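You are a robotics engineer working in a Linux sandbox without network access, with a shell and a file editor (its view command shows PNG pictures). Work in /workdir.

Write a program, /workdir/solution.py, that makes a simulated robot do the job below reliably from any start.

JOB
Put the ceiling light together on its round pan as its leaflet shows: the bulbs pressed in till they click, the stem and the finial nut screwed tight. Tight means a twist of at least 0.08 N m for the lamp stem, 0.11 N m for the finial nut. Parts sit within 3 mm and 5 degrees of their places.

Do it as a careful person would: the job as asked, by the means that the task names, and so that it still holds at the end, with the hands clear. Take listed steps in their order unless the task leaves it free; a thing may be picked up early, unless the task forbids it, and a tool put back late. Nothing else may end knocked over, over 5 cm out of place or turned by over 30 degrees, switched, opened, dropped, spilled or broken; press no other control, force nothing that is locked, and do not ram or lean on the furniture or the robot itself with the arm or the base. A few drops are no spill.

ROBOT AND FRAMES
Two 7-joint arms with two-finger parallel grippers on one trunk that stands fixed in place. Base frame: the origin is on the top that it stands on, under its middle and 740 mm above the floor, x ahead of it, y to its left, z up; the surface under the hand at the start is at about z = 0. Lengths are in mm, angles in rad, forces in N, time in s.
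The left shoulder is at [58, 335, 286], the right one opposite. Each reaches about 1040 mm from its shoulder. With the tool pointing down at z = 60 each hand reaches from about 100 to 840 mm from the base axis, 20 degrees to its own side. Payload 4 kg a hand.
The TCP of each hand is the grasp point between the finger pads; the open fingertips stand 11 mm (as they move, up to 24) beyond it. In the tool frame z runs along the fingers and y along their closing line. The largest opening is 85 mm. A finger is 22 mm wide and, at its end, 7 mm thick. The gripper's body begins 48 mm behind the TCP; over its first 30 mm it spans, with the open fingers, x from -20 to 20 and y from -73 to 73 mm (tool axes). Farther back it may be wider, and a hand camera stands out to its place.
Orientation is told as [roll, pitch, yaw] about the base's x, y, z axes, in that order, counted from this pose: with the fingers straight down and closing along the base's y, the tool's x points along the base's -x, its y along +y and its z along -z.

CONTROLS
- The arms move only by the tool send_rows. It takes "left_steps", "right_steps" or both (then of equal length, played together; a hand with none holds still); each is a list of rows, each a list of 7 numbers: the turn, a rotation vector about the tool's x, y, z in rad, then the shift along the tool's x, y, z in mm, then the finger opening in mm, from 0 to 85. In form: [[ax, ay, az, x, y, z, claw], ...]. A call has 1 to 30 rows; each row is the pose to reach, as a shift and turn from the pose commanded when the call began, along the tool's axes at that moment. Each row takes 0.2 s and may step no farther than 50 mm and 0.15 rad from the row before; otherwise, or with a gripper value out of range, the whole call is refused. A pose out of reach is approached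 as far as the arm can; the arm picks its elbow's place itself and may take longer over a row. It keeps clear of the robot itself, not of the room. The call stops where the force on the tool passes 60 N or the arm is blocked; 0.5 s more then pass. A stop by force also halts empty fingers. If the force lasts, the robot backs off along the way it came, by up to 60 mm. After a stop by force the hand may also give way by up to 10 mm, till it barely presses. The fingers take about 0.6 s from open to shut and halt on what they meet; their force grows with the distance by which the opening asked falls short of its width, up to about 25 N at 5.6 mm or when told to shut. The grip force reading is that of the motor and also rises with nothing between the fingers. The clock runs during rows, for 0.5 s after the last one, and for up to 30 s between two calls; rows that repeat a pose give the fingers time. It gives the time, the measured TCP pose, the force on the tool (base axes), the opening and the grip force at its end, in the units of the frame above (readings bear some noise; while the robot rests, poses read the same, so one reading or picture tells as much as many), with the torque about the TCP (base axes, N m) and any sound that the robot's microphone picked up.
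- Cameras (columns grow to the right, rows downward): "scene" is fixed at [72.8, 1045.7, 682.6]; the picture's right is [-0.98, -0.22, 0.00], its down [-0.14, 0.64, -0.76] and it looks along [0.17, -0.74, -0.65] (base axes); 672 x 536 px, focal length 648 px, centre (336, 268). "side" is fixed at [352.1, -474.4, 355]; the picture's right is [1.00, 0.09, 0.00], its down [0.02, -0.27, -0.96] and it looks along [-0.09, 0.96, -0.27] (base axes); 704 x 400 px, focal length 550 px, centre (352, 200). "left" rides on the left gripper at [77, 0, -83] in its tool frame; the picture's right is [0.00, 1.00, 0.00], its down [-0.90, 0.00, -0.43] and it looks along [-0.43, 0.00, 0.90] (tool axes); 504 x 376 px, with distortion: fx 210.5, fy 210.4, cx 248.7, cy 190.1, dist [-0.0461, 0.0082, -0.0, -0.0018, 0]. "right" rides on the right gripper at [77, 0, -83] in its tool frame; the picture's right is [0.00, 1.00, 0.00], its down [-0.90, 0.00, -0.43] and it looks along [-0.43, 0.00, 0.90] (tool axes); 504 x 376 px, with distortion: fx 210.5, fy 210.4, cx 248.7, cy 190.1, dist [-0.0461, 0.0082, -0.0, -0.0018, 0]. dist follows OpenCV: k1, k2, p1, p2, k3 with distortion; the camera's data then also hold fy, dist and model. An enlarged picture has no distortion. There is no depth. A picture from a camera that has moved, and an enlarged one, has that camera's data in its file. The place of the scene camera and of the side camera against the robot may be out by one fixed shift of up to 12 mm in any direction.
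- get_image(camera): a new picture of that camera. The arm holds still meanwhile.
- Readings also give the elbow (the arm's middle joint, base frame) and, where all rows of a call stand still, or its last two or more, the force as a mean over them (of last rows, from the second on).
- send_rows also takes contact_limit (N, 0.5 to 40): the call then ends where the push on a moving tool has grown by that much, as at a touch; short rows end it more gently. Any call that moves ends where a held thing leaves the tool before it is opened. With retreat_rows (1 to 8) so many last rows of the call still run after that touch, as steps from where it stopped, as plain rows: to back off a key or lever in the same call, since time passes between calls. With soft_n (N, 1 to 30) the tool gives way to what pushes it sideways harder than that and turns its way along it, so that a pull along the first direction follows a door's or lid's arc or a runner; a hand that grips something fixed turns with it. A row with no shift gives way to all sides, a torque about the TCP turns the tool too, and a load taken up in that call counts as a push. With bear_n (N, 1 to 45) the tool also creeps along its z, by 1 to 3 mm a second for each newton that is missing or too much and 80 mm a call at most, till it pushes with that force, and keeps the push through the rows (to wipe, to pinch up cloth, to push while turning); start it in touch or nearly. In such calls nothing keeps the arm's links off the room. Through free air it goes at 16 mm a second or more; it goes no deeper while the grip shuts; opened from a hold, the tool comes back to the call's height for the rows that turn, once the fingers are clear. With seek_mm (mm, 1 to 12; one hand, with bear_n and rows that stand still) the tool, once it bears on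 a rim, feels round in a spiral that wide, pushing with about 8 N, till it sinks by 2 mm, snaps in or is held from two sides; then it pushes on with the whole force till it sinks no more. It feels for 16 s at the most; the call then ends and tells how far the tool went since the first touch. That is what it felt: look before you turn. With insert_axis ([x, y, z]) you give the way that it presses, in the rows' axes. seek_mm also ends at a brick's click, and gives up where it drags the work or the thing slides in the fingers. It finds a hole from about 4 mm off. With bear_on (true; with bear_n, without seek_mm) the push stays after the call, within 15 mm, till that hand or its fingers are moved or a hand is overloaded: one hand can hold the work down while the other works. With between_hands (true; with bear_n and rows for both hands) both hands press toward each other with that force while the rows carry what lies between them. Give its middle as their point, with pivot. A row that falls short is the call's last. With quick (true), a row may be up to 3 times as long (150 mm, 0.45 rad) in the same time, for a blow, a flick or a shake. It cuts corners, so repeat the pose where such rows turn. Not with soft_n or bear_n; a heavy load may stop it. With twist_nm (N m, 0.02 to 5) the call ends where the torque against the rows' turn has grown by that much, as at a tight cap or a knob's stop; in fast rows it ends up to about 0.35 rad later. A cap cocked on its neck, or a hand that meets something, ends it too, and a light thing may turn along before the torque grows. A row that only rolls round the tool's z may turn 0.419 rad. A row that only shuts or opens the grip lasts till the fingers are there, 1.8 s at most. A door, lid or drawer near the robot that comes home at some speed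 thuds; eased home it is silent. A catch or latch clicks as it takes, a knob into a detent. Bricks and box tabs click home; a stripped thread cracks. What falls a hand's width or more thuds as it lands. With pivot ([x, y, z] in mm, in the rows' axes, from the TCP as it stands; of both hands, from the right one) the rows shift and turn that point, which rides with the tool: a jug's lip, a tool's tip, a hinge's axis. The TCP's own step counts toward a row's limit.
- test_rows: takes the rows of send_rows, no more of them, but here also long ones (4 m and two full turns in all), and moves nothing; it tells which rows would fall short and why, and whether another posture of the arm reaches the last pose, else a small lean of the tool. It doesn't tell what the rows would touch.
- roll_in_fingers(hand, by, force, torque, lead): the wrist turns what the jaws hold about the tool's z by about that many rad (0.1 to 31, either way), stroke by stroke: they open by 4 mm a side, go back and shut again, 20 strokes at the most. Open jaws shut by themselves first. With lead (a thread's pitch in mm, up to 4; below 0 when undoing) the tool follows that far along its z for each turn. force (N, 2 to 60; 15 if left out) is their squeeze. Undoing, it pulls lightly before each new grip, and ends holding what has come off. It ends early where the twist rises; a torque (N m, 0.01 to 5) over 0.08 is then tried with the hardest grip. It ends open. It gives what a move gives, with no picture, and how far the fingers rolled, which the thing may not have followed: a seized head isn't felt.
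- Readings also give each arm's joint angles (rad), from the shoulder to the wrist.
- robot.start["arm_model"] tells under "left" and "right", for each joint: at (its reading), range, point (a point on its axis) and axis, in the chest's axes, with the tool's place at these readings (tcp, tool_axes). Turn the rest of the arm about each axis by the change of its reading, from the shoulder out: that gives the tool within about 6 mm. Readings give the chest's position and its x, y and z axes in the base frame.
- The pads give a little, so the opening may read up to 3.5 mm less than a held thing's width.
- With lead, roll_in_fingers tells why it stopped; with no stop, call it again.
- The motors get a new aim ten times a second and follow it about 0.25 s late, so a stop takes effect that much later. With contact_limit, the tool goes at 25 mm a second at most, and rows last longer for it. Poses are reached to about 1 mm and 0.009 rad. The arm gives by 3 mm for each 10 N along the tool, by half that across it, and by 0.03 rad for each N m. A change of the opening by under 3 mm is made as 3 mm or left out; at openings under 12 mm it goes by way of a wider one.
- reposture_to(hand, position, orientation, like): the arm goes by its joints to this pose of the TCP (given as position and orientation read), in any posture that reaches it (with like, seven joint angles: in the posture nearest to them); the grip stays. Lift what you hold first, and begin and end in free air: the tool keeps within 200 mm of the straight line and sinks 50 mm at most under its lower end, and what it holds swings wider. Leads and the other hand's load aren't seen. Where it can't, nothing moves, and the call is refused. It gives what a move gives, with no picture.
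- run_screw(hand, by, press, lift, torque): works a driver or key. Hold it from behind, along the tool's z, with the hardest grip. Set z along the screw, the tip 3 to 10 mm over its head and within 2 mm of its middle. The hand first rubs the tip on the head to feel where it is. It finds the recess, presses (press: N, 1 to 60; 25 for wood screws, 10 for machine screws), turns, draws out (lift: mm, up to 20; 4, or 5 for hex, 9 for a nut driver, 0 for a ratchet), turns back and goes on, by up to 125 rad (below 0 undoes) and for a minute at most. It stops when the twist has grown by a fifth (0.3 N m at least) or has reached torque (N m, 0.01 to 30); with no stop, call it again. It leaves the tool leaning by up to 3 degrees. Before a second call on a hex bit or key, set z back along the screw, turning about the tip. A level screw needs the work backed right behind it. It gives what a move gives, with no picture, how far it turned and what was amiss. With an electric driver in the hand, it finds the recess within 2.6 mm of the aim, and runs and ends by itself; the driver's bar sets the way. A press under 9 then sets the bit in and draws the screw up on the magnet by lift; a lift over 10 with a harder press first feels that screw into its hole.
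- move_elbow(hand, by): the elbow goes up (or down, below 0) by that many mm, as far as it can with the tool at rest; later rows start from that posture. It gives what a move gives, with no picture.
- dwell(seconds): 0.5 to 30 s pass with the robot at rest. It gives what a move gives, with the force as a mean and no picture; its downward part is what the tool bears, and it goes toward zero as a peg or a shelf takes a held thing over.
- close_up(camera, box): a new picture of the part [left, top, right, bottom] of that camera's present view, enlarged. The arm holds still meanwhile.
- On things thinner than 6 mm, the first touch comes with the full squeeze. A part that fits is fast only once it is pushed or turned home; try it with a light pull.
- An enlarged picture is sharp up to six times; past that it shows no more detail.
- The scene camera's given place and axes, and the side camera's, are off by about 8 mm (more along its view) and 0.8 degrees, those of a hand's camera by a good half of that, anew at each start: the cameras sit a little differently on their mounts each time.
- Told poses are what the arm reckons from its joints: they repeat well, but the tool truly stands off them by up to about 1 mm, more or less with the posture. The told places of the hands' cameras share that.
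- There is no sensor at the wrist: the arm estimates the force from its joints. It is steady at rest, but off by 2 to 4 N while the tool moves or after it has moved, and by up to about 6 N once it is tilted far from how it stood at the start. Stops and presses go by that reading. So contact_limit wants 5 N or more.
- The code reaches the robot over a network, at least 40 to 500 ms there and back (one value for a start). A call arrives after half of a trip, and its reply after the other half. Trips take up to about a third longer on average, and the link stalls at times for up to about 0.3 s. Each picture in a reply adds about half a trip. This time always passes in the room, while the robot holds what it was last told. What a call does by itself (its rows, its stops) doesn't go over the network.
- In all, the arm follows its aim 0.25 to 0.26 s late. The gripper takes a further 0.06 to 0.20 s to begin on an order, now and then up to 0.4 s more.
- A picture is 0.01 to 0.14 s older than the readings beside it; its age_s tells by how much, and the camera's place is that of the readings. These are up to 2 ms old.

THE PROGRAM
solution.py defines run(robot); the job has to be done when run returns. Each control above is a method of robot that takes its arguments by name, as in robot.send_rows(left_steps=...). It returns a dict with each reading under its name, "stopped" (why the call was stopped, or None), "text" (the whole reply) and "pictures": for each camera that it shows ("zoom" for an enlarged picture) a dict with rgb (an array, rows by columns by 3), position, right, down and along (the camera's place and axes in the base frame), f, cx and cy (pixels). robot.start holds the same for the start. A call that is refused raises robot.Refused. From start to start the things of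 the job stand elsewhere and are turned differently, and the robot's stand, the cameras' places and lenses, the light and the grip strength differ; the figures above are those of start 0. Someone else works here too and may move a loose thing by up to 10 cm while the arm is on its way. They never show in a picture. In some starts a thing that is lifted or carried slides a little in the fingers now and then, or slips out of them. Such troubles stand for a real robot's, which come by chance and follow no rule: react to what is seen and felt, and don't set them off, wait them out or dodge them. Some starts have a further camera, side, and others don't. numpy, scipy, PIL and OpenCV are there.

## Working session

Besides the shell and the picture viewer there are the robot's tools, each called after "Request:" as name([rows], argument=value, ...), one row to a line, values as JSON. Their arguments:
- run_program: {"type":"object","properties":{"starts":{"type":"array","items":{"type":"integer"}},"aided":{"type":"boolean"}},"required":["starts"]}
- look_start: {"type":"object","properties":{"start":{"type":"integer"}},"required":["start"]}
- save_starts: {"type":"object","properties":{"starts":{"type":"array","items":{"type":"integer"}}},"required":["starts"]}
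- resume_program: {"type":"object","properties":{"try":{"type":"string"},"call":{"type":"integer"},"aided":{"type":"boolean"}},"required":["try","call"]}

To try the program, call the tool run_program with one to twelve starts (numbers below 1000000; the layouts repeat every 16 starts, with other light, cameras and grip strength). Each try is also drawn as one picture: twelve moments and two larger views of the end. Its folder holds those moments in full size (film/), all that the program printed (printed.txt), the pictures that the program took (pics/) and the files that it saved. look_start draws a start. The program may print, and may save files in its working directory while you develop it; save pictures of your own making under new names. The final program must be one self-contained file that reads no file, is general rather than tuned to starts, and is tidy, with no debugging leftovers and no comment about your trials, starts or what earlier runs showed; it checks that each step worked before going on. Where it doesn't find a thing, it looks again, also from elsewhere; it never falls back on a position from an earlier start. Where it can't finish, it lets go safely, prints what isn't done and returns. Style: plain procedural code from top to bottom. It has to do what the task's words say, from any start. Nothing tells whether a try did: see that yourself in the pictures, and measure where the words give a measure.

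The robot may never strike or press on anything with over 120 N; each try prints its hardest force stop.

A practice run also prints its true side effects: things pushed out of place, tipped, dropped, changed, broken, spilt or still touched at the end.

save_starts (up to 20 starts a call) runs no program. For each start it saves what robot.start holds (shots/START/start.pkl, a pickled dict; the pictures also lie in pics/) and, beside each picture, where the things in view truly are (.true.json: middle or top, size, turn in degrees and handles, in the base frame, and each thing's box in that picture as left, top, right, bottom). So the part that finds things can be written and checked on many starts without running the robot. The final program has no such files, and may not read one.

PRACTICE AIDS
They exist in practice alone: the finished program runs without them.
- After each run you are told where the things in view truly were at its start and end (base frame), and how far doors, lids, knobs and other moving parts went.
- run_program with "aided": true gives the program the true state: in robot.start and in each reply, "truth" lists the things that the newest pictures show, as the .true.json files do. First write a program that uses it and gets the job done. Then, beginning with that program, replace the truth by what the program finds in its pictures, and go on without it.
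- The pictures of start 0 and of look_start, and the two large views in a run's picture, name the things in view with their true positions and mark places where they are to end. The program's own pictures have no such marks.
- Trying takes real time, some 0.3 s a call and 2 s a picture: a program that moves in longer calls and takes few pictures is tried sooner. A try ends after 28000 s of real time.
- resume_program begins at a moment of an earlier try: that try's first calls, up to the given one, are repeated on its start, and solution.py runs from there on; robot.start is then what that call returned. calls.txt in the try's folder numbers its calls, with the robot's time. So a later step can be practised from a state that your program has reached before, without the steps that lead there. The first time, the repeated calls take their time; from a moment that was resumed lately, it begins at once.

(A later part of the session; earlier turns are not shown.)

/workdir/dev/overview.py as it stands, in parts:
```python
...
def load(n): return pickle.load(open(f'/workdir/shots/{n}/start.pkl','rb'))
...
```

Request:
run_program(starts=[193,194,195,196,197,198,199,200,201,202])

```text
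start 193: the program ran to its end; ended at 1202 s after 538 calls; force stops 0; side effects: none; picture: runs/040_start193/film.png
truly, at the start (base frame, mm): lamp pan middle [290.0, 113.0, 15.0], turned -88.0 degrees; reflector middle [216.0, -137.0, 20.0], turned 134.0 degrees; dome shade middle [321.0, 357.0, 59.0], turned 14.0 degrees; trim ring middle [442.0, 202.0, 4.0], turned -64.0 degrees; light bulb middle [391.0, 167.0, 11.0], turned 13.0 degrees; light bulb middle [542.0, -161.0, 11.0], turned -30.0 degrees; light bulb middle [473.0, 12.0, 11.0], turned 105.0 degrees; lamp stem middle [464.0, 70.0, 68.0], turned -86.0 degrees; finial nut middle [469.0, 396.0, 13.0], turned 142.0 degrees; stem block middle [464.0, 70.0, 13.0], turned -86.0 degrees; leaflet middle [619.0, 110.0, 133.0], turned -90.0 degrees; bulb block middle [420.0, -90.0, 9.0], turned -90.0 degrees
truly, at the end (base frame, mm): lamp pan middle [287.0, 115.0, 15.0], turned -88.0 degrees; reflector middle [288.0, 115.0, 28.0], turned -87.0 degrees; dome shade middle [288.0, 116.0, 67.0], turned -38.0 degrees; trim ring middle [288.0, 115.0, 130.0], turned -104.0 degrees; light bulb middle [244.0, 113.0, 50.0], turned 90.0 degrees; light bulb middle [310.0, 79.0, 50.0], turned 92.0 degrees; light bulb middle [307.0, 153.0, 50.0], turned 91.0 degrees; lamp stem middle [287.0, 115.0, 79.0], turned -67.0 degrees; finial nut middle [287.0, 115.0, 153.0], turned 89.0 degrees; three tile middle [359.0, -720.0, 38.0], turned -90.0 degrees; zero tile middle [359.0, -668.0, 38.0], turned -90.0 degrees; six tile middle [359.0, -772.0, 38.0], turned -90.0 degrees; two tile middle [359.0, -616.0, 38.0], turned -90.0 degrees; sign plinth middle [250.0, -590.0, 19.0], turned -90.0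 degrees; dollar tile middle [359.0, -564.0, 38.0], turned -90.0 degrees; tile rack middle [360.0, -590.0, 8.0], turned -90.0 degrees
Setback: the bulb slipped out of the left hand

start 194: the program ran to its end; ended at 1151 s after 515 calls; force stops 0; side effects: none; picture: runs/040_start194/film.png
truly, at the start (base frame, mm): lamp pan middle [227.0, 103.0, 15.0], turned 10.0 degrees; reflector middle [209.0, -188.0, 20.0], turned 179.0 degrees; dome shade middle [276.0, 356.0, 59.0], turned 154.0 degrees; trim ring middle [430.0, 360.0, 4.0], turned 88.0 degrees; light bulb middle [413.0, -280.0, 11.0], turned 81.0 degrees; light bulb middle [508.0, -245.0, 11.0], turned 19.0 degrees; light bulb middle [430.0, -220.0, 11.0], turned 137.0 degrees; lamp stem middle [442.0, 30.0, 68.0], turned -94.0 degrees; finial nut middle [410.0, 125.0, 13.0], turned -22.0 degrees; bulb block middle [420.0, -90.0, 9.0], turned -90.0 degrees; sign post middle [355.0, -320.0, 47.0], turned -90.0 degrees; stem block middle [442.0, 30.0, 13.0], turned -94.0 degrees; leaflet middle [619.0, 110.0, 133.0], turned -90.0 degrees; ball cap middle [270.0, -325.0, 18.0], turned -90.0 degrees; zero tile middle [359.0, -408.0, 38.0], turned -90.0 degrees; nine tile middle [359.0, -460.0, 38.0], turned -90.0 degrees
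truly, at the end (base frame, mm): lamp pan middle [227.0, 102.0, 15.0], turned 10.0 degrees; reflector middle [227.0, 102.0, 28.0], turned 9.0 degrees; dome shade middle [228.0, 101.0, 67.0], turned 103.0 degrees; trim ring middle [227.0, 102.0, 130.0], turned 43.0 degrees; light bulb middle [187.0, 117.0, 50.0], turned 8.0 degrees; light bulb middle [260.0, 130.0, 50.0], turned -170.0 degrees; light bulb middle [234.0, 60.0, 50.0], turned -173.0 degrees; lamp stem middle [227.0, 102.0, 79.0], turned -48.0 degrees; finial nut middle [227.0, 102.0, 153.0], turned 157.0 degrees; three tile middle [360.0, -720.0, 38.0], turned -90.0 degrees; zero tile middle [360.0, -668.0, 38.0], turned -90.0 degrees; six tile middle [360.0, -772.0, 38.0], turned -90.0 degrees; two tile middle [360.0, -616.0, 38.0], turned -90.0 degrees; sign plinth middle [250.0, -590.0, 19.0], turned -90.0 degrees; dollar tile middle [360.0, -564.0, 38.0], turned -90.0 degrees; tile rack middle [360.0, -590.0, 8.0], turned -90.0 degrees
Setback: the stem slipped out of the right hand

start 195: the program ran to its end; ended at 1526 s after 884 calls; force stops 0; side effects: none; picture: runs/040_start195/film.png
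truly, at the start (base frame, mm): lamp pan middle [305.0, 10.0, 15.0], turned -90.0 degrees; reflector middle [247.0, -223.0, 20.0], turned -16.0 degrees; dome shade middle [384.0, 291.0, 59.0], turned -177.0 degrees; trim ring middle [477.0, 119.0, 4.0], turned -113.0 degrees; light bulb middle [465.0, -106.0, 11.0], turned 38.0 degrees; light bulb middle [382.0, -358.0, 11.0], turned -110.0 degrees; light bulb middle [368.0, -152.0, 11.0], turned 169.0 degrees; lamp stem middle [473.0, 1.0, 68.0], turned -97.0 degrees; finial nut middle [395.0, 148.0, 13.0], turned 59.0 degrees; bulb block middle [420.0, -190.0, 9.0], turned -90.0 degrees; leaflet middle [616.0, 0.0, 133.0], turned -90.0 degrees; stem block middle [473.0, 1.0, 13.0], turned -97.0 degrees; sign post middle [355.0, -420.0, 47.0], turned -90.0 degrees; ball cap middle [270.0, -425.0, 18.0], turned -90.0 degrees
truly, at the end (base frame, mm): lamp pan middle [305.0, 10.0, 15.0], turned -90.0 degrees; reflector middle [306.0, 10.0, 28.0], turned -90.0 degrees; dome shade middle [384.0, 291.0, 59.0], turned -177.0 degrees; trim ring middle [477.0, 119.0, 4.0], turned -113.0 degrees; light bulb middle [262.0, 11.0, 50.0], turned -90.0 degrees; light bulb middle [327.0, 48.0, 50.0], turned 94.0 degrees; light bulb middle [327.0, -27.0, 50.0], turned 89.0 degrees; lamp stem middle [305.0, 10.0, 82.0], turned -83.0 degrees; finial nut middle [395.0, 148.0, 13.0], turned 59.0 degrees; two tile middle [360.0, -716.0, 38.0], turned -90.0 degrees; dollar tile middle [360.0, -664.0, 38.0], turned -90.0 degrees; zero tile middle [360.0, -768.0, 38.0], turned -90.0 degrees; sign plinth middle [250.0, -690.0, 19.0], turned -90.0 degrees; five tile middle [360.0, -612.0, 38.0], turned -90.0 degrees; three tile middle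 [360.0, -820.0, 38.0], turned -90.0 degrees; tile rack middle [360.0, -690.0, 8.0], turned -90.0 degrees
Setback: the stem slipped out of the right hand
Setback: the stem isn't where it was
Setback: the stem isn't where it was
Setback: the stem isn't where it was
Setback: the stem isn't where it was
Setback: the stem isn't where it was
Setback: the stem isn't where it was
Setback: the stem isn't where it was
Setback: the stem isn't where it was
Not fitted: lamp stem, dome shade, trim ring, finial nut

start 196: the program ran to its end; ended at 1235 s after 519 calls; force stops 0; side effects: none; picture: runs/040_start196/film.png
truly, at the start (base frame, mm): lamp pan middle [277.0, 494.0, 15.0], turned -89.0 degrees; reflector middle [201.0, 301.0, 20.0], turned 87.0 degrees; dome shade middle [343.0, 776.0, 59.0], turned 92.0 degrees; trim ring middle [479.0, 582.0, 4.0], turned -105.0 degrees; light bulb middle [484.0, 300.0, 11.0], turned -17.0 degrees; light bulb middle [469.0, 402.0, 11.0], turned 63.0 degrees; light bulb middle [326.0, 299.0, 10.0], turned 175.0 degrees; lamp stem middle [439.0, 480.0, 68.0], turned -81.0 degrees; finial nut middle [411.0, 645.0, 13.0], turned 124.0 degrees; sign post middle [355.0, 80.0, 47.0], turned -90.0 degrees; zero tile middle [359.0, -8.0, 38.0], turned -90.0 degrees; nine tile middle [359.0, -60.0, 38.0], turned -90.0 degrees; stem block middle [439.0, 480.0, 13.0], turned -81.0 degrees; leaflet middle [619.0, 510.0, 133.0], turned -90.0 degrees; ball cap middle [270.0, 75.0, 18.0], turned -90.0 degrees; five tile middle [359.0, -112.0, 38.0], turned -90.0 degrees
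truly, at the end (base frame, mm): lamp pan middle [278.0, 495.0, 15.0], turned -92.0 degrees; reflector middle [279.0, 495.0, 28.0], turned -92.0 degrees; dome shade middle [277.0, 496.0, 67.0], turned 60.0 degrees; trim ring middle [278.0, 495.0, 130.0], turned -108.0 degrees; light bulb middle [235.0, 496.0, 50.0], turned -88.0 degrees; light bulb middle [298.0, 457.0, 50.0], turned -96.0 degrees; light bulb middle [301.0, 531.0, 50.0], turned -92.0 degrees; lamp stem middle [278.0, 495.0, 79.0], turned -76.0 degrees; finial nut middle [278.0, 495.0, 153.0], turned 28.0 degrees; stem block middle [439.0, 480.0, 13.0], turned -81.0 degrees
Setback: the finial slipped out of the right hand

start 197: the program ran to its end; ended at 1228 s after 535 calls; force stops 0; side effects: none; picture: runs/040_start197/film.png
truly, at the start (base frame, mm): lamp pan middle [275.0, 438.0, 15.0], turned -93.0 degrees; reflector middle [198.0, 197.0, 20.0], turned 98.0 degrees; dome shade middle [258.0, 726.0, 59.0], turned -6.0 degrees; trim ring middle [337.0, 250.0, 4.0], turned -26.0 degrees; light bulb middle [462.0, 363.0, 11.0], turned 102.0 degrees; light bulb middle [414.0, 73.0, 11.0], turned 18.0 degrees; light bulb middle [469.0, 308.0, 11.0], turned 152.0 degrees; lamp stem middle [433.0, 425.0, 68.0], turned -100.0 degrees; finial nut middle [426.0, 756.0, 13.0], turned 57.0 degrees; sign post middle [355.0, 30.0, 47.0], turned -90.0 degrees; zero tile middle [359.0, -58.0, 38.0], turned -90.0 degrees; ball cap middle [270.0, 25.0, 18.0], turned -90.0 degrees; nine tile middle [359.0, -110.0, 38.0], turned -90.0 degrees; leaflet middle [613.0, 456.0, 133.0], turned -92.0 degrees; five tile middle [359.0, -162.0, 38.0], turned -90.0 degrees; stem block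 middle [433.0, 425.0, 13.0], turned -100.0 degrees
truly, at the end (base frame, mm): lamp pan middle [275.0, 438.0, 15.0], turned -95.0 degrees; reflector middle [275.0, 439.0, 28.0], turned -94.0 degrees; dome shade middle [274.0, 438.0, 67.0], turned -16.0 degrees; trim ring middle [275.0, 438.0, 130.0], turned 27.0 degrees; light bulb middle [232.0, 442.0, 50.0], turned -91.0 degrees; light bulb middle [299.0, 473.0, 50.0], turned -94.0 degrees; light bulb middle [293.0, 399.0, 50.0], turned -95.0 degrees; lamp stem middle [275.0, 438.0, 79.0], turned -87.0 degrees; finial nut middle [275.0, 438.0, 153.0], turned -138.0 degrees; six tile middle [359.0, -422.0, 38.0], turned -90.0 degrees
Setback: the dome didn't go down into its place

start 198: the program ran to its end; ended at 1282 s after 499 calls; force stops 0; side effects: none; picture: runs/040_start198/film.png
truly, at the start (base frame, mm): lamp pan middle [305.0, 10.0, 15.0], turned -90.0 degrees; reflector middle [252.0, -265.0, 20.0], turned -73.0 degrees; dome shade middle [345.0, 254.0, 59.0], turned -137.0 degrees; trim ring middle [143.0, -60.0, 4.0], turned 7.0 degrees; light bulb middle [466.0, -211.0, 11.0], turned -19.0 degrees; light bulb middle [150.0, -52.0, 19.0], turned -86.0 degrees; light bulb middle [499.0, -123.0, 10.0], turned 40.0 degrees; lamp stem middle [472.0, -16.0, 68.0], turned -108.0 degrees; finial nut middle [464.0, 51.0, 13.0], turned 96.0 degrees; bulb block middle [420.0, -190.0, 9.0], turned -90.0 degrees; sign post middle [355.0, -420.0, 47.0], turned -90.0 degrees; leaflet middle [619.0, 10.0, 133.0], turned -90.0 degrees; stem block middle [472.0, -16.0, 13.0], turned -108.0 degrees; zero tile middle [359.0, -508.0, 38.0], turned -90.0 degrees; ball cap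 middle [270.0, -425.0, 18.0], turned -90.0 degrees; nine tile middle [360.0, -560.0, 38.0], turned -90.0 degrees
truly, at the end (base frame, mm): lamp pan middle [305.0, 10.0, 15.0], turned -90.0 degrees; reflector middle [305.0, 10.0, 28.0], turned -90.0 degrees; dome shade middle [306.0, 10.0, 67.0], turned -165.0 degrees; trim ring middle [305.0, 11.0, 130.0], turned 19.0 degrees; light bulb middle [262.0, 10.0, 50.0], turned -89.0 degrees; light bulb middle [327.0, 47.0, 50.0], turned -89.0 degrees; light bulb middle [327.0, -27.0, 50.0], turned -90.0 degrees; lamp stem middle [305.0, 10.0, 79.0], turned -106.0 degrees; finial nut middle [305.0, 10.0, 153.0], turned 90.0 degrees; two tile middle [360.0, -716.0, 38.0], turned -90.0 degrees; dollar tile middle [360.0, -664.0, 38.0], turned -90.0 degrees; zero tile middle [360.0, -768.0, 38.0], turned -90.0 degrees; sign plinth middle [250.0, -690.0, 19.0], turned -90.0 degrees; five tile middle [360.0, -612.0, 38.0], turned -90.0 degrees; three tile middle [360.0, -820.0, 38.0], turned -90.0 degrees; tile rack middle [360.0, -690.0, 8.0], turned -90.0 degrees
Setback: the right hand didn't get hold of the bulb

start 199: the program ran to its end; ended at 1204 s after 492 calls; force stops 0; side effects: none; picture: runs/040_start199/film.png
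truly, at the start (base frame, mm): lamp pan middle [286.0, 137.0, 15.0], turned -92.0 degrees; reflector middle [267.0, -175.0, 20.0], turned -96.0 degrees; dome shade middle [263.0, 366.0, 59.0], turned -11.0 degrees; trim ring middle [446.0, 150.0, 4.0], turned 66.0 degrees; light bulb middle [521.0, -158.0, 11.0], turned 57.0 degrees; light bulb middle [357.0, -47.0, 11.0], turned -174.0 degrees; light bulb middle [101.0, 80.0, 11.0], turned 90.0 degrees; lamp stem middle [469.0, 37.0, 68.0], turned -81.0 degrees; finial nut middle [429.0, 311.0, 13.0], turned -30.0 degrees; stem block middle [469.0, 37.0, 13.0], turned -81.0 degrees; bulb block middle [420.0, -90.0, 9.0], turned -90.0 degrees; leaflet middle [611.0, 132.0, 133.0], turned -89.0 degrees
truly, at the end (base frame, mm): lamp pan middle [287.0, 136.0, 15.0], turned -92.0 degrees; reflector middle [286.0, 137.0, 28.0], turned -92.0 degrees; dome shade middle [287.0, 137.0, 67.0], turned -44.0 degrees; trim ring middle [287.0, 136.0, 130.0], turned 49.0 degrees; light bulb middle [309.0, 173.0, 50.0], turned -92.0 degrees; light bulb middle [307.0, 98.0, 50.0], turned -91.0 degrees; light bulb middle [244.0, 138.0, 50.0], turned 87.0 degrees; lamp stem middle [287.0, 136.0, 79.0], turned -87.0 degrees; finial nut middle [287.0, 136.0, 153.0], turned 99.0 degrees; three tile middle [359.0, -720.0, 38.0], turned -90.0 degrees; zero tile middle [359.0, -668.0, 38.0], turned -90.0 degrees; six tile middle [359.0, -772.0, 38.0], turned -90.0 degrees; two tile middle [359.0, -616.0, 38.0], turned -90.0 degrees; sign plinth middle [250.0, -590.0, 19.0], turned -90.0 degrees; dollar tile middle [359.0, -564.0, 38.0], turned -90.0 degrees; tile rack middle [360.0, -590.0, 8.0], turned -90.0 degrees
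Setback: the dome didn't go down into its place

start 200: the program ran to its end; ended at 905 s after 393 calls; force stops 0; side effects: none; picture: runs/040_start200/film.png
truly, at the start (base frame, mm): lamp pan middle [263.0, 149.0, 15.0], turned -89.0 degrees; reflector middle [152.0, -169.0, 20.0], turned 60.0 degrees; dome shade middle [276.0, 365.0, 59.0], turned -173.0 degrees; trim ring middle [471.0, 382.0, 4.0], turned 91.0 degrees; light bulb middle [333.0, -242.0, 11.0], turned -156.0 degrees; light bulb middle [467.0, -255.0, 11.0], turned -67.0 degrees; light bulb middle [290.0, -80.0, 11.0], turned 24.0 degrees; lamp stem middle [444.0, 41.0, 68.0], turned -85.0 degrees; finial nut middle [449.0, 277.0, 13.0], turned -38.0 degrees; bulb block middle [420.0, -90.0, 9.0], turned -90.0 degrees; leaflet middle [614.0, 58.0, 133.0], turned -90.0 degrees; stem block middle [444.0, 41.0, 13.0], turned -85.0 degrees; sign post middle [355.0, -320.0, 47.0], turned -90.0 degrees; ball cap middle [270.0, -325.0, 18.0], turned -90.0 degrees; zero tile middle [359.0, -408.0, 38.0], turned -90.0 degrees
truly, at the end (base frame, mm): lamp pan middle [263.0, 150.0, 15.0], turned -91.0 degrees; reflector middle [263.0, 150.0, 28.0], turned -91.0 degrees; dome shade middle [264.0, 149.0, 67.0], turned 128.0 degrees; trim ring middle [263.0, 150.0, 130.0], turned 48.0 degrees; light bulb middle [220.0, 150.0, 50.0], turned 88.0 degrees; light bulb middle [285.0, 187.0, 50.0], turned -91.0 degrees; light bulb middle [284.0, 112.0, 50.0], turned 89.0 degrees; lamp stem middle [263.0, 150.0, 79.0], turned -97.0 degrees; finial nut middle [263.0, 150.0, 153.0], turned 98.0 degrees; three tile middle [360.0, -720.0, 38.0], turned -90.0 degrees; zero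 tile middle [360.0, -668.0, 38.0], turned -90.0 degrees; six tile middle [360.0, -772.0, 38.0], turned -90.0 degrees; two tile middle [360.0, -616.0, 38.0], turned -90.0 degrees; sign plinth middle [250.0, -590.0, 19.0], turned -90.0 degrees; dollar tile middle [360.0, -564.0, 38.0], turned -90.0 degrees; tile rack middle [360.0, -590.0, 8.0], turned -90.0 degrees

start 201: the program ran to its end; ended at 1262 s after 615 calls; force stops 0; side effects: none; picture: runs/040_start201/film.png
truly, at the start (base frame, mm): lamp pan middle [299.0, 421.0, 15.0], turned -79.0 degrees; reflector middle [249.0, 135.0, 20.0], turned -178.0 degrees; dome shade middle [230.0, 684.0, 59.0], turned 39.0 degrees; trim ring middle [466.0, 484.0, 4.0], turned 78.0 degrees; light bulb middle [259.0, 268.0, 11.0], turned 173.0 degrees; light bulb middle [414.0, 39.0, 11.0], turned 30.0 degrees; light bulb middle [366.0, 234.0, 11.0], turned -176.0 degrees; lamp stem middle [471.0, 338.0, 68.0], turned -101.0 degrees; finial nut middle [490.0, 678.0, 13.0], turned 33.0 degrees; sign post middle [355.0, -20.0, 47.0], turned -90.0 degrees; zero tile middle [359.0, -108.0, 38.0], turned -90.0 degrees; ball cap middle [270.0, -25.0, 18.0], turned -90.0 degrees; nine tile middle [359.0, -160.0, 38.0], turned -90.0 degrees; leaflet middle [613.0, 363.0, 133.0], turned -90.0 degrees; stem block middle [471.0, 338.0, 13.0], turned -101.0 degrees; bulb block middle [420.0, 210.0, 9.0], turned -90.0 degrees
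truly, at the end (base frame, mm): lamp pan middle [298.0, 421.0, 15.0], turned -79.0 degrees; reflector middle [298.0, 420.0, 28.0], turned -79.0 degrees; dome shade middle [299.0, 422.0, 67.0], turned -34.0 degrees; trim ring middle [298.0, 421.0, 130.0], turned 67.0 degrees; light bulb middle [326.0, 388.0, 50.0], turned -78.0 degrees; light bulb middle [256.0, 413.0, 50.0], turned -78.0 degrees; light bulb middle [312.0, 461.0, 50.0], turned -77.0 degrees; lamp stem middle [298.0, 421.0, 79.0], turned -72.0 degrees; finial nut middle [298.0, 421.0, 153.0], turned -131.0 degrees; six tile middle [359.0, -472.0, 38.0], turned -90.0 degrees; three tile middle [359.0, -420.0, 38.0], turned -90.0 degrees
Setback: the right hand didn't get hold of the bulb
Setback: the dome slipped out of the left hand

start 202: the program ran to its end; ended at 1605 s after 699 calls; force stops 0; side effects: none; picture: runs/040_start202/film.png
truly, at the start (base frame, mm): lamp pan middle [223.0, 467.0, 15.0], turned 175.0 degrees; reflector middle [259.0, 210.0, 20.0], turned -7.0 degrees; dome shade middle [196.0, 746.0, 59.0], turned 156.0 degrees; trim ring middle [448.0, 612.0, 4.0], turned -72.0 degrees; light bulb middle [395.0, 730.0, 11.0], turned 31.0 degrees; light bulb middle [613.0, 285.0, 11.0], turned -25.0 degrees; light bulb middle [478.0, 192.0, 11.0], turned 77.0 degrees; lamp stem middle [468.0, 477.0, 68.0], turned -91.0 degrees; finial nut middle [404.0, 437.0, 13.0], turned -147.0 degrees; zero tile middle [359.0, -8.0, 38.0], turned -90.0 degrees; leaflet middle [613.0, 537.0, 133.0], turned -90.0 degrees; nine tile middle [359.0, -60.0, 38.0], turned -90.0 degrees; sign post middle [355.0, 80.0, 47.0], turned -90.0 degrees; five tile middle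 [359.0, -112.0, 38.0], turned -90.0 degrees; ball cap middle [270.0, 75.0, 18.0], turned -90.0 degrees; stem block middle [468.0, 477.0, 13.0], turned -91.0 degrees
truly, at the end (base frame, mm): lamp pan middle [235.0, 479.0, 15.0], turned 173.0 degrees; reflector middle [236.0, 480.0, 28.0], turned 173.0 degrees; dome shade middle [236.0, 480.0, 67.0], turned 140.0 degrees; trim ring middle [236.0, 478.0, 130.0], turned -62.0 degrees; light bulb middle [196.0, 462.0, 50.0], turned -6.0 degrees; light bulb middle [269.0, 453.0, 50.0], turned -7.0 degrees; light bulb middle [241.0, 521.0, 50.0], turned -7.0 degrees; lamp stem middle [235.0, 479.0, 79.0], turned -67.0 degrees; finial nut middle [235.0, 479.0, 153.0], turned -95.0 degrees; stem block middle [468.0, 477.0, 13.0], turned -91.0 degrees
Setback: the bulb didn't go down into its place
Setback: no bulb was seen
Setback: the dome slipped out of the left hand
Setback: the dome didn't go down into its place
```

```bash
cd /workdir; ls runs/040_start195 runs/040_start195/pics | head -30; ls runs/040_start195/pics | wc -l; head -c 1500 runs/040_start195/calls.txt
```

```text
runs/040_start195:
calls.txt
film
film.png
pics
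printed.txt
solution.py

runs/040_start195/pics:
000_left.json
000_left.png
000_right.json
000_right.png
000_scene.json
000_scene.png
000_side.json
000_side.png
019_zoom.json
019_zoom.png
020_zoom.json
020_zoom.png
021_zoom.json
021_zoom.png
034_zoom.json
034_zoom.png
035_zoom.json
035_zoom.png
036_zoom.json
036_zoom.png
046_zoom.json
606
1 1.0 s send_rows
2 2.0 s send_rows
3 5.6 s reposture_to
4 12.2 s send_rows
5 16.3 s send_rows
6 17.1 s send_rows
7 22.3 s send_rows
8 27.0 s send_rows
9 27.8 s send_rows
10 28.7 s send_rows
11 31.9 s send_rows
12 34.0 s send_rows
13 35.0 s send_rows
14 35.0 s close_up
15 35.1 s close_up
16 35.2 s close_up
17 38.3 s send_rows
18 41.2 s send_rows
19 41.9 s send_rows
20 42.9 s send_rows
21 46.0 s send_rows
22 48.2 s send_rows
23 49.1 s send_rows
24 52.6 s reposture_to
25 53.7 s send_rows
26 53.8 s close_up
27 53.9 s close_up
28 54.0 s close_up
29 56.9 s send_rows
30 59.2 s send_rows
31 60.2 s send_rows
32 63.4 s reposture_to
33 64.3 s send_rows
34 66.9 s send_rows
35 67.7 s send_rows
36 67.7 s close_up
37 67.8 s close_up
38 70.3 s send_rows
39 71.1 s send_rows
40 71.2 s close_up
41 71.2 s close_up
42 74.2 s send_rows
43 75.0 s send_rows
44 75.1 s close_up
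45 75.2 s close_up
46 78.3 s send_rows
47 79.8 s send_rows
48 79.9 s close_up
49 80.0 s close_up
50 83.1 s send_rows
51 84.6 s send_rows
52 84.7 s close_up
53 84.8 s close_up
54 87.7 s send_rows
55 89.2 s send_rows
56 89.3 s close_up
57 89.4 s close_up
58 92.4 s send_rows
59 93.1 s send_rows
60 93.2 s close_up
61 93.3 s close_up
62 95.5 s send_rows
63 96.2 s send_rows
64 96.3 s close_up
65 96.4 s close_up
66 98.9 s send_rows
67 99.6 s send_rows
68 102.2 s send_rows
69 103.0 s send_rows
70 103.0 s close_up
71 103.1 s close_up
72 105.7 s send_rows
73 106.4 s send_rows
74 106.5 s close_up
75 106.6 s close_up
76 109.8 s send_rows
```

View /workdir/runs/040_start195/film.png

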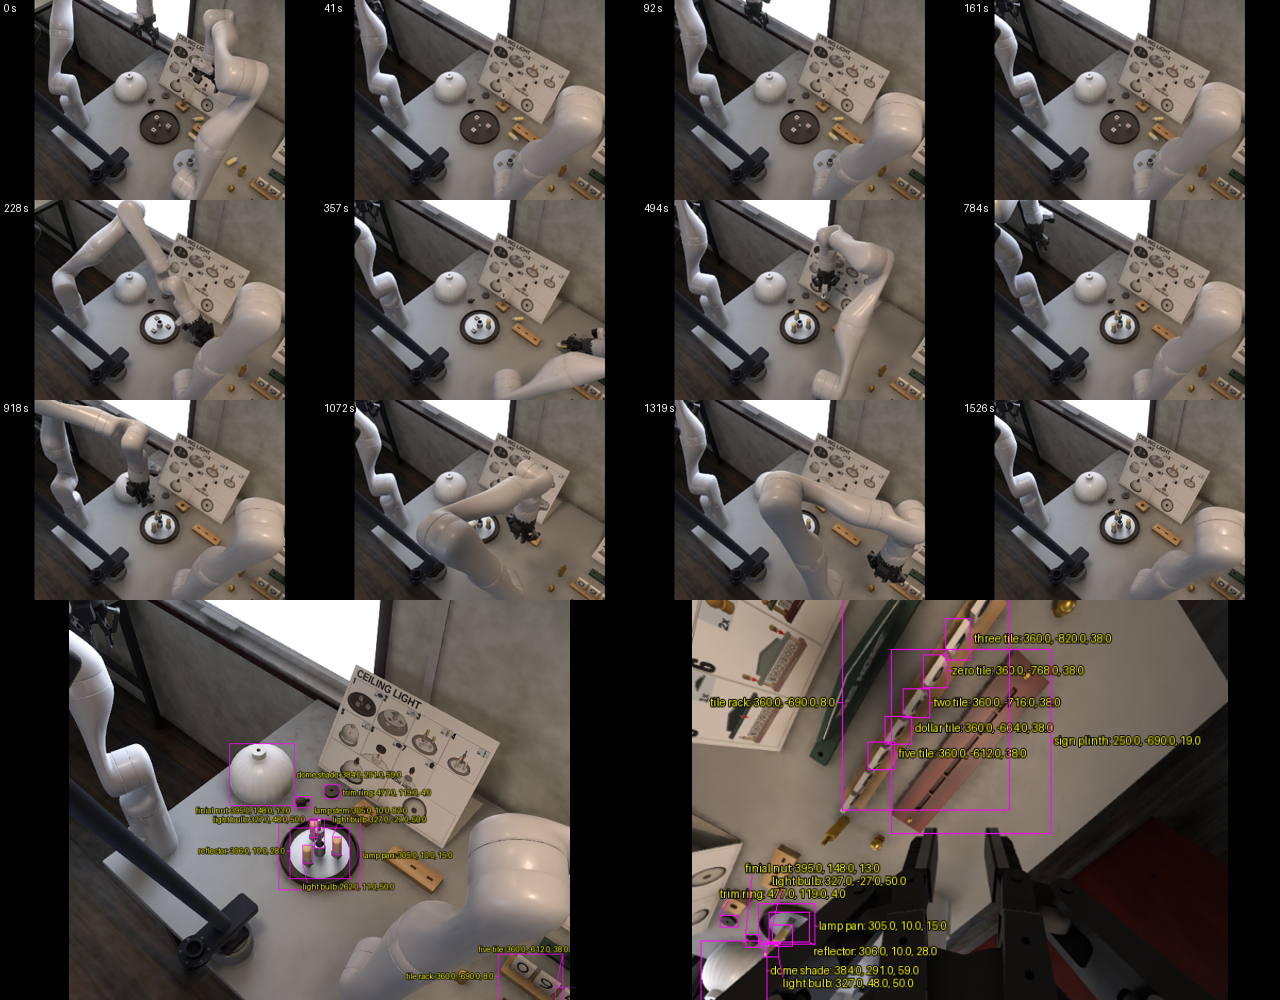

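```bash
cd /workdir && cp -r src old/src_040 && cp solution.py old/solution_040.py && python3 - <<'E'
import re,glob,os
def summary(run):
    rows=[l.split() for l in open(f'runs/{run}/calls.txt')]
    out=[];prev=None
    for r in rows:
        n,t,name=int(r[0]),float(r[1]),r[3]
        out.append((n,t,name[0] if name!='roll_in_fingers' else 'R'))
    return out
s=summary('040_start195')
print(' '.join(f"{n}:{t:.0f}{c}" for n,t,c in s if 225<n<300))
E
ls runs/040_start195/pics/*zoom.png | wc -l; cat runs/040_start195/pics/019_zoom.json | head -30; grep -h -B3 "slipped out" runs/0[23]*/log.txt | grep -v "^--" | cut -c1-170 | tail -70
```

```text
226:394s 227:395s 228:396s 229:400s 230:402s 231:406r 232:407s 233:407c 234:409s 235:414s 236:415s 237:416s 238:422s 239:428s 240:430s 241:433r 242:435s 243:435c 244:437s 245:441s 246:445s 247:447s 248:447c 249:448s 250:451s 251:452s 252:454s 253:455s 254:455c 255:457s 256:463s 257:463s 258:467s 259:468s 260:468c 261:469c 262:469c 263:470s 264:473s 265:475s 266:476s 267:479s 268:483s 269:484s 270:485s 271:487s 272:490s 273:493s 274:494s 275:494c 276:496s 277:501s 278:502s 279:503s 280:505s 281:506s 282:508s 283:509s 284:512r 285:515s 286:519s 287:521s 288:524r 289:525s 290:528s 291:528s 292:528c 293:528c 294:531s 295:532s 296:532c 297:532c 298:535s 299:536s
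299
{"position": [461.3, 201.5, 380.8], "right": [-0.0016, -1.0, 0.0017], "down": [-0.9942, 0.0013, -0.1069], "along": [0.1069, -0.0019, -0.9942], "f": 627.0, "cx": 553.8, "cy": -30.2, "age_s": 0.047}   #712 1360.0 send{'contact_limit': 6} l [479.0, 306.9, 25.8] [0.0, 0.02, 1.67] w30.0 F[0.9, -0.7, 0.6] q3 -0.2 q7 1.3  
   #713 1361.2 send l [478.9, 307.0, 25.9] [0.0, 0.02, 1.67] w22.8 F[1.3, -0.6, 0.9] q3 -0.2 q7 1.3  
   #714 1362.3 send l [478.7, 306.5, 71.0] [-0.0, 0.02, 1.67] w0.0 F[2.0, -0.3, 0.2] q3 -0.2 q7 1.3 stopped in row 1 (left hand): the held thing left the tool; the comman
!! TROUBLE in pick: the finial slipped out of the left hand
   #96 163.2 send{'contact_limit': 6} l [267.2, -175.3, 47.2] [0.0, 0.0, 2.24] w35.8 F[-0.1, -0.2, 0.0] q3 -0.4 q7 -0.6  
   #97 164.5 send l [267.3, -175.3, 47.6] [0.0, 0.0, 2.24] w28.5 F[0.1, 0.1, 0.8] q3 -0.4 q7 -0.6  
   #98 165.3 send l [267.2, -175.3, 92.9] [0.0, 0.0, 2.24] w19.2 F[0.5, 0.6, -0.6] q3 -0.4 q7 -0.6  
!! TROUBLE in pick: the reflector slipped out of the left hand
   #407 796.4 send{'contact_limit': 6} l [420.6, 374.7, 92.8] [0.0, -0.0, 3.14] w29.7 F[-0.4, -0.7, -0.1] q3 -0.3 q7 -0.1  
   #408 798.0 send l [420.7, 374.7, 93.1] [0.0, -0.0, 3.14] w21.4 F[-0.4, -0.8, 0.5] q3 -0.3 q7 -0.1  
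   #409 799.4 send l [420.3, 374.8, 137.4] [0.0, -0.0, 3.14] w7.9 F[-0.1, -1.7, -1.2] q3 -0.4 q7 -0.1 stopped in row 1 (left hand): the held thing left the tool; the comm
!! TROUBLE in pick: the stem slipped out of the left hand
   #709 1629.0 send r [259.4, -700.5, 331.1] [0.0, 0.0, 2.24] w30.4 F[0.2, 3.0, 0.2] q3 0.5 q7 0.3  
== fit_load ['left'] after call 709
   #710 1630.7 send l [357.8, 89.0, 256.9] [0.64, 0.11, 3.0] w0.0 F[-0.5, -1.1, -0.5] q3 0.0 q7 0.5 stopped in row 5 (left hand): the held thing left the tool; the comman
!! TROUBLE in hover: the finial slipped out of the left hand
   #368 981.6 send l [342.0, 776.0, 166.5] [-0.0, 0.01, -2.09] w37.7 F[-0.6, 1.1, -2.2] q3 0.5 q7 0.2  
== fit_load ['left'] after call 368
   #369 983.7 send l [344.0, 757.8, 294.3] [-0.0, 0.01, -2.09] w0.0 F[-0.1, 2.3, -0.3] q3 0.5 q7 0.1 stopped in row 4 (left hand): the held thing left the tool; the comma
!! TROUBLE in hover: the dome slipped out of the left hand
   #454 1092.9 send{'contact_limit': 6} r [461.0, 19.7, 25.5] [-0.0, 0.0, -3.14] w30.4 F[-0.5, 0.4, 0.1] q3 -0.5 q7 -1.1  
   #455 1094.7 send r [461.0, 19.6, 25.3] [-0.0, 0.0, -3.14] w22.8 F[-0.5, 0.6, 0.0] q3 -0.5 q7 -1.1  
   #456 1096.7 send r [461.1, 19.9, 70.8] [-0.0, 0.0, -3.14] w0.0 F[-1.1, 1.5, 0.5] q3 -0.6 q7 -1.1 stopped in row 1 (right hand): the held thing left the tool; the comma
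!! TROUBLE in pick: the finial slipped out of the right hand
   #351 618.2 send{'contact_limit': 6} l [478.4, -29.8, 92.6] [-0.0, 0.0, 2.36] w29.5 F[1.3, 0.3, 1.3] q3 -0.6 q7 -0.3  
   #352 619.4 send l [478.5, -29.8, 92.8] [-0.0, 0.0, 2.36] w22.3 F[1.3, 0.3, 1.8] q3 -0.6 q7 -0.3  
   #353 620.1 send l [478.3, -29.2, 137.4] [-0.0, 0.0, 2.36] w13.2 F[-0.1, -1.0, 1.2] q3 -0.6 q7 -0.3  
!! TROUBLE in pick: the stem slipped out of the left hand
```

```bash
cd /workdir && cat > dev/pics.py <<'E'
import glob, json, sys, numpy as np, cv2
def zooms(run):
    calls=[(int(r[0]),float(r[1])) for r in map(str.split, open(f'/workdir/runs/{run}/calls.txt')) if r[3]=='close_up']
    files=sorted(glob.glob(f'/workdir/runs/{run}/pics/*_zoom.png'), key=lambda p:int(p.split('/')[-1].split('_')[0]))
    return [(n,t,f) for (n,t),f in zip(calls,files)], len(calls), len(files)
def picture(f):
    d=json.load(open(f[:-4]+'.json')); d['rgb']=cv2.imread(f)[...,::-1].copy(); return d
def timeline(run,a,b):
    rows=[l.split() for l in open(f'/workdir/runs/{run}/calls.txt')]
    return ' '.join(f"{r[0]}:{float(r[1]):.0f}{'R' if r[3].startswith('roll') else r[3][0]}" for r in rows if a<=int(r[0])<=b)
def show(run,calls,out,cols=4,scale=.6):
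    z=zooms(run)[0]; ims=[]
    for n,t,f in z:
        if n in calls:
            im=cv2.resize(cv2.imread(f),None,fx=scale,fy=scale,interpolation=cv2.INTER_AREA); cv2.putText(im,f'{n} {t:.0f}s',(3,14),0,.5,(0,255,255)); ims.append(im)
    ims+= [0*ims[0]]*(-len(ims)%cols)
    cv2.imwrite(out,np.vstack([np.hstack(ims[i:i+cols]) for i in range(0,len(ims),cols)]))
E
python3 - <<'E'
import sys; sys.path.insert(0,'dev')
from pics import *
z,a,b=zooms('040_start195'); print(a,b)
print([n for n,t,f in z if 255<n<480])
show('040_start195',[275,292,293,296,297,300,301,304,305,308,309,312,313,316,317,320,321,324,325],'view/m12.png')
for r in ('040_start197','040_start199','040_start202'):
    print(r, timeline(r,330,700)[:2600])
E
```

```text
299 299
[260, 261, 262, 275, 292, 293, 296, 297, 300, 301, 304, 305, 308, 309, 312, 313, 316, 317, 320, 321, 326, 327, 330, 331, 334, 335, 340, 341, 344, 345, 348, 349, 356, 365, 366, 369, 370, 375, 376, 379, 380, 383, 384, 387, 388, 391, 392, 395, 396, 401, 402, 405, 406, 409, 410, 415, 416, 419, 420, 423, 424, 431, 440, 441, 444, 445, 450, 451, 454, 455, 458, 459, 462, 463, 466, 467, 470, 471, 476, 477]
040_start197 330:677s 331:684R 332:687s 333:695R 334:698s 335:705R 336:708s 337:716R 338:719s 339:726R 340:729s 341:737R 342:740s 343:753R 344:754s 345:756s 346:759s 347:760s 348:760c 349:761s 350:766s 351:768s 352:768s 353:771s 354:774s 355:776s 356:776c 357:777c 358:780s 359:781s 360:781c 361:783s 362:785s 363:786s 364:787s 365:788s 366:792s 367:793s 368:794s 369:795s 370:796s 371:798s 372:798s 373:800s 374:803s 375:804s 376:806s 377:807s 378:808s 379:809s 380:810s 381:811s 382:813s 383:814s 384:815s 385:816s 386:818s 387:819s 388:820s 389:821s 390:822s 391:824s 392:824s 393:826s 394:828s 395:829s 396:830s 397:831s 398:832s 399:834s 400:834s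 401:836s 402:839s 403:840s 404:840c 405:840c 406:843s 407:844s 408:844c 409:846s 410:850s 411:852s 412:853s 413:853c 414:853c 415:854c 416:856s 417:857s 418:861s 419:862s 420:863c 421:864s 422:869s 423:870s 424:872s 425:875s 426:876s 427:876c 428:876c 429:877c 430:879s 431:881s 432:882s 433:884s 434:884c 435:884c 436:885c 437:887s 438:892s 439:893s 440:893c 441:894s 442:899s 443:901s 444:902s 445:906s 446:910s 447:911s 448:914s 449:915s 450:916s 451:921s 452:925s 453:926s 454:928s 455:929s 456:933s 457:936s 458:939s 459:939c 460:940s 461:945s 462:947s 463:948s 464:953s 465:956s 466:958r 467:959s 468:960c 469:961s 470:965s 471:967s 472:970s 473:970c 474:971s 475:974s 476:976s 477:977s 478:978s 479:978c 480:980s 481:984s 482:988s 483:989s 484:993s 485:994s 486:994c 487:994c 488:995c 489:996s 490:998s 491:1005R 492:1008s 493:1016R 494:1018s 495:1026R 496:1029s 497:1036R 498:1039s 499:1047R 500:1050s 501:1057R 502:1060s 503:1068R 504:1071s 505:1078R 506:1081s 507:1089R 508:1092s 509:1099R 510:1102s 511:1109R 512:1112s 513:1120R 514:1123s 515:1130R 516:1133s 517:1141R 518:1144s 519:1151R 520:1154s 521:1162R 522:1165s 523:1172R 524:1175s 525:1183R 526:1186s 527:1193R 528:1196s 529:1204R 530:1207s 531:1222R 532:1224s 533:1225s 534:1227s 535:1228s
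040_start199 330:781s 331:782s 332:783c 333:783c 334:787s 335:788s 336:788c 337:790s 338:792s 339:794s 340:795s 341:796s 342:798s 343:799s 344:800s 345:801s 346:803s 347:805s 348:806s 349:807s 350:809s 351:810s 352:811s 353:812s 354:816s 355:817s 356:818s 357:820s 358:822s 359:823s 360:824s 361:825s 362:827s 363:828s 364:829s 365:830s 366:833s 367:834s 368:835s 369:836s 370:838s 371:839s 372:840s 373:842s 374:844s 375:845s 376:846s 377:847s 378:850s 379:851s 380:852c 381:852c 382:855s 383:856s 384:857c 385:859s 386:863s 387:864s 388:866s 389:866c 390:866c 391:867c 392:870s 393:871s 394:874s 395:875s 396:875c 397:876s 398:882s 399:883s 400:884s 401:887s 402:888s 403:889c 404:889c 405:890c 406:892s 407:894s 408:896s 409:897s 410:897c 411:898c 412:899c 413:901s 414:906s 415:907s 416:908c 417:909s 418:914s 419:916s 420:917s 421:923s 422:924s 423:924c 424:926s 425:930s 426:932s 427:932c 428:934s 429:937s 430:938s 431:940s 432:941s 433:941c 434:943s 435:947s 436:951s 437:952s 438:956s 439:957s 440:958c 441:958c 442:959c 443:960s 444:962s 445:969R 446:972s 447:980R 448:983s 449:991R 450:994s 451:1001R 452:1004s 453:1012R 454:1015s 455:1022R 456:1026s 457:1033R 458:1036s 459:1043R 460:1046s 461:1054R 462:1057s 463:1065R 464:1068s 465:1076R 466:1078s 467:1086R 468:1089s 469:1097R 470:1100s 471:1107R 472:1110s 473:1118R 474:1121s 475:1129R 476:1132s 477:1139R 478:1142s 479:1150R 480:1153s 481:1161R 482:1164s 483:1172R 484:1174s 485:1188R 486:1189s 487:1190s 488:1194s 489:1198s 490:1199s 491:1202r 492:1204s
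040_start202 330:633c 331:636s 332:637s 333:637c 334:637c 335:641s 336:643s 337:674s 338:682s 339:683s 340:685s 341:685c 342:687s 343:692s 344:694s 345:695s 346:700s 347:701s 348:704s 349:706s 350:707s 351:712s 352:716s 353:717s 354:721r 355:722s 356:723s 357:725s 358:730s 359:734s 360:737s 361:737c 362:738s 363:744s 364:745s 365:746s 366:754s 367:756s 368:758s 369:758c 370:761s 371:765s 372:767s 373:768c 374:769s 375:772s 376:774s 377:775s 378:776s 379:777c 380:780s 381:784s 382:789s 383:790s 384:795s 385:796s 386:796c 387:797c 388:798c 389:799s 390:802s 391:803s 392:805s 393:806s 394:808s 395:809s 396:812s 397:813s 398:814c 399:815s 400:820s 401:822s 402:823s 403:826s 404:827s 405:827c 406:828c 407:829c 408:830s 409:834s 410:841R 411:844s 412:852R 413:855s 414:862R 415:865s 416:873R 417:876s 418:883R 419:886s 420:894R 421:897s 422:905R 423:908s 424:915R 425:918s 426:926R 427:929s 428:937R 429:940s 430:948R 431:951s 432:958R 433:962s 434:975R 435:976s 436:978s 437:981s 438:982s 439:983c 440:984s 441:989s 442:991s 443:992s 444:994s 445:995s 446:998s 447:999s 448:1002s 449:1003s 450:1003c 451:1004c 452:1006s 453:1008s 454:1008c 455:1008c 456:1012s 457:1014s 458:1014c 459:1014c 460:1018s 461:1019s 462:1023r 463:1024s 464:1024c 465:1025c 466:1028s 467:1029s 468:1029c 469:1030c 470:1033s 471:1035s 472:1035c 473:1036c 474:1039s 475:1040s 476:1040c 477:1041c 478:1044s 479:1045s 480:1045c 481:1045c 482:1048s 483:1049s 484:1052s 485:1054s 486:1054c 487:1055c 488:1058s 489:1059s 490:1059c 491:1060c 492:1063s 493:1064s 494:1064c 495:1065c 496:1068s 497:1069s 498:1069c 499:1070c 500:1073s 501:1074s 502:1074c 503:1075c 504:1078s 505:1079s 506:1079c 507:1080c 508:1082s 509:1083s 510:1115s 511:1117s 512:1119s 513:1119c 514:1120s 515:1126s 516:1128s 517:1129s 518:1132s 519:1134s 520:1135s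 521:1136c 522:1136c 523:1139s 524:1140s 525:1141c 526:1143s 527:1147s 528:1148s 529:1149s 530:1150s 531:1154s 532:1156s 533:1157s 534:1158s 535:1160s 536:1161s 537:1162s 538:1163s 539:1167s 540:1168s 541:1170s 542:1171s 543:1172s 544:1174s 545:1175s 546:1176s 547:1178s 548:1179s 549:1180s 550:1181s 551:1184s 552:1185s 553:1186s 554:1187s 555:1189s 556:1190s 557:1191s 558:1192s 559:1194s 560:1196s 561:1197s 562:1198s 563:1200s 564:1201s 565:1202s 566:1203s 567:1206s 568:1208s 569:1208c 570:1208c 571:1212s 572:1213s 573:1213c 574:1215s 575:1219s 576:1221s 577:1222s 578:1222c 579:1223c 580:1224c 581:1226s 582:1228s 583:1230s 584:1230c 585:1231s 586:1236s 587:1238s 588:1239s 589:1243s 590:1244s 591:1244c 592:1245c 593:1246c 594:1247s 595:1250s 596:1251s 597:1253s 598:1253c 599:1254c 600:1254c 601:1257
```

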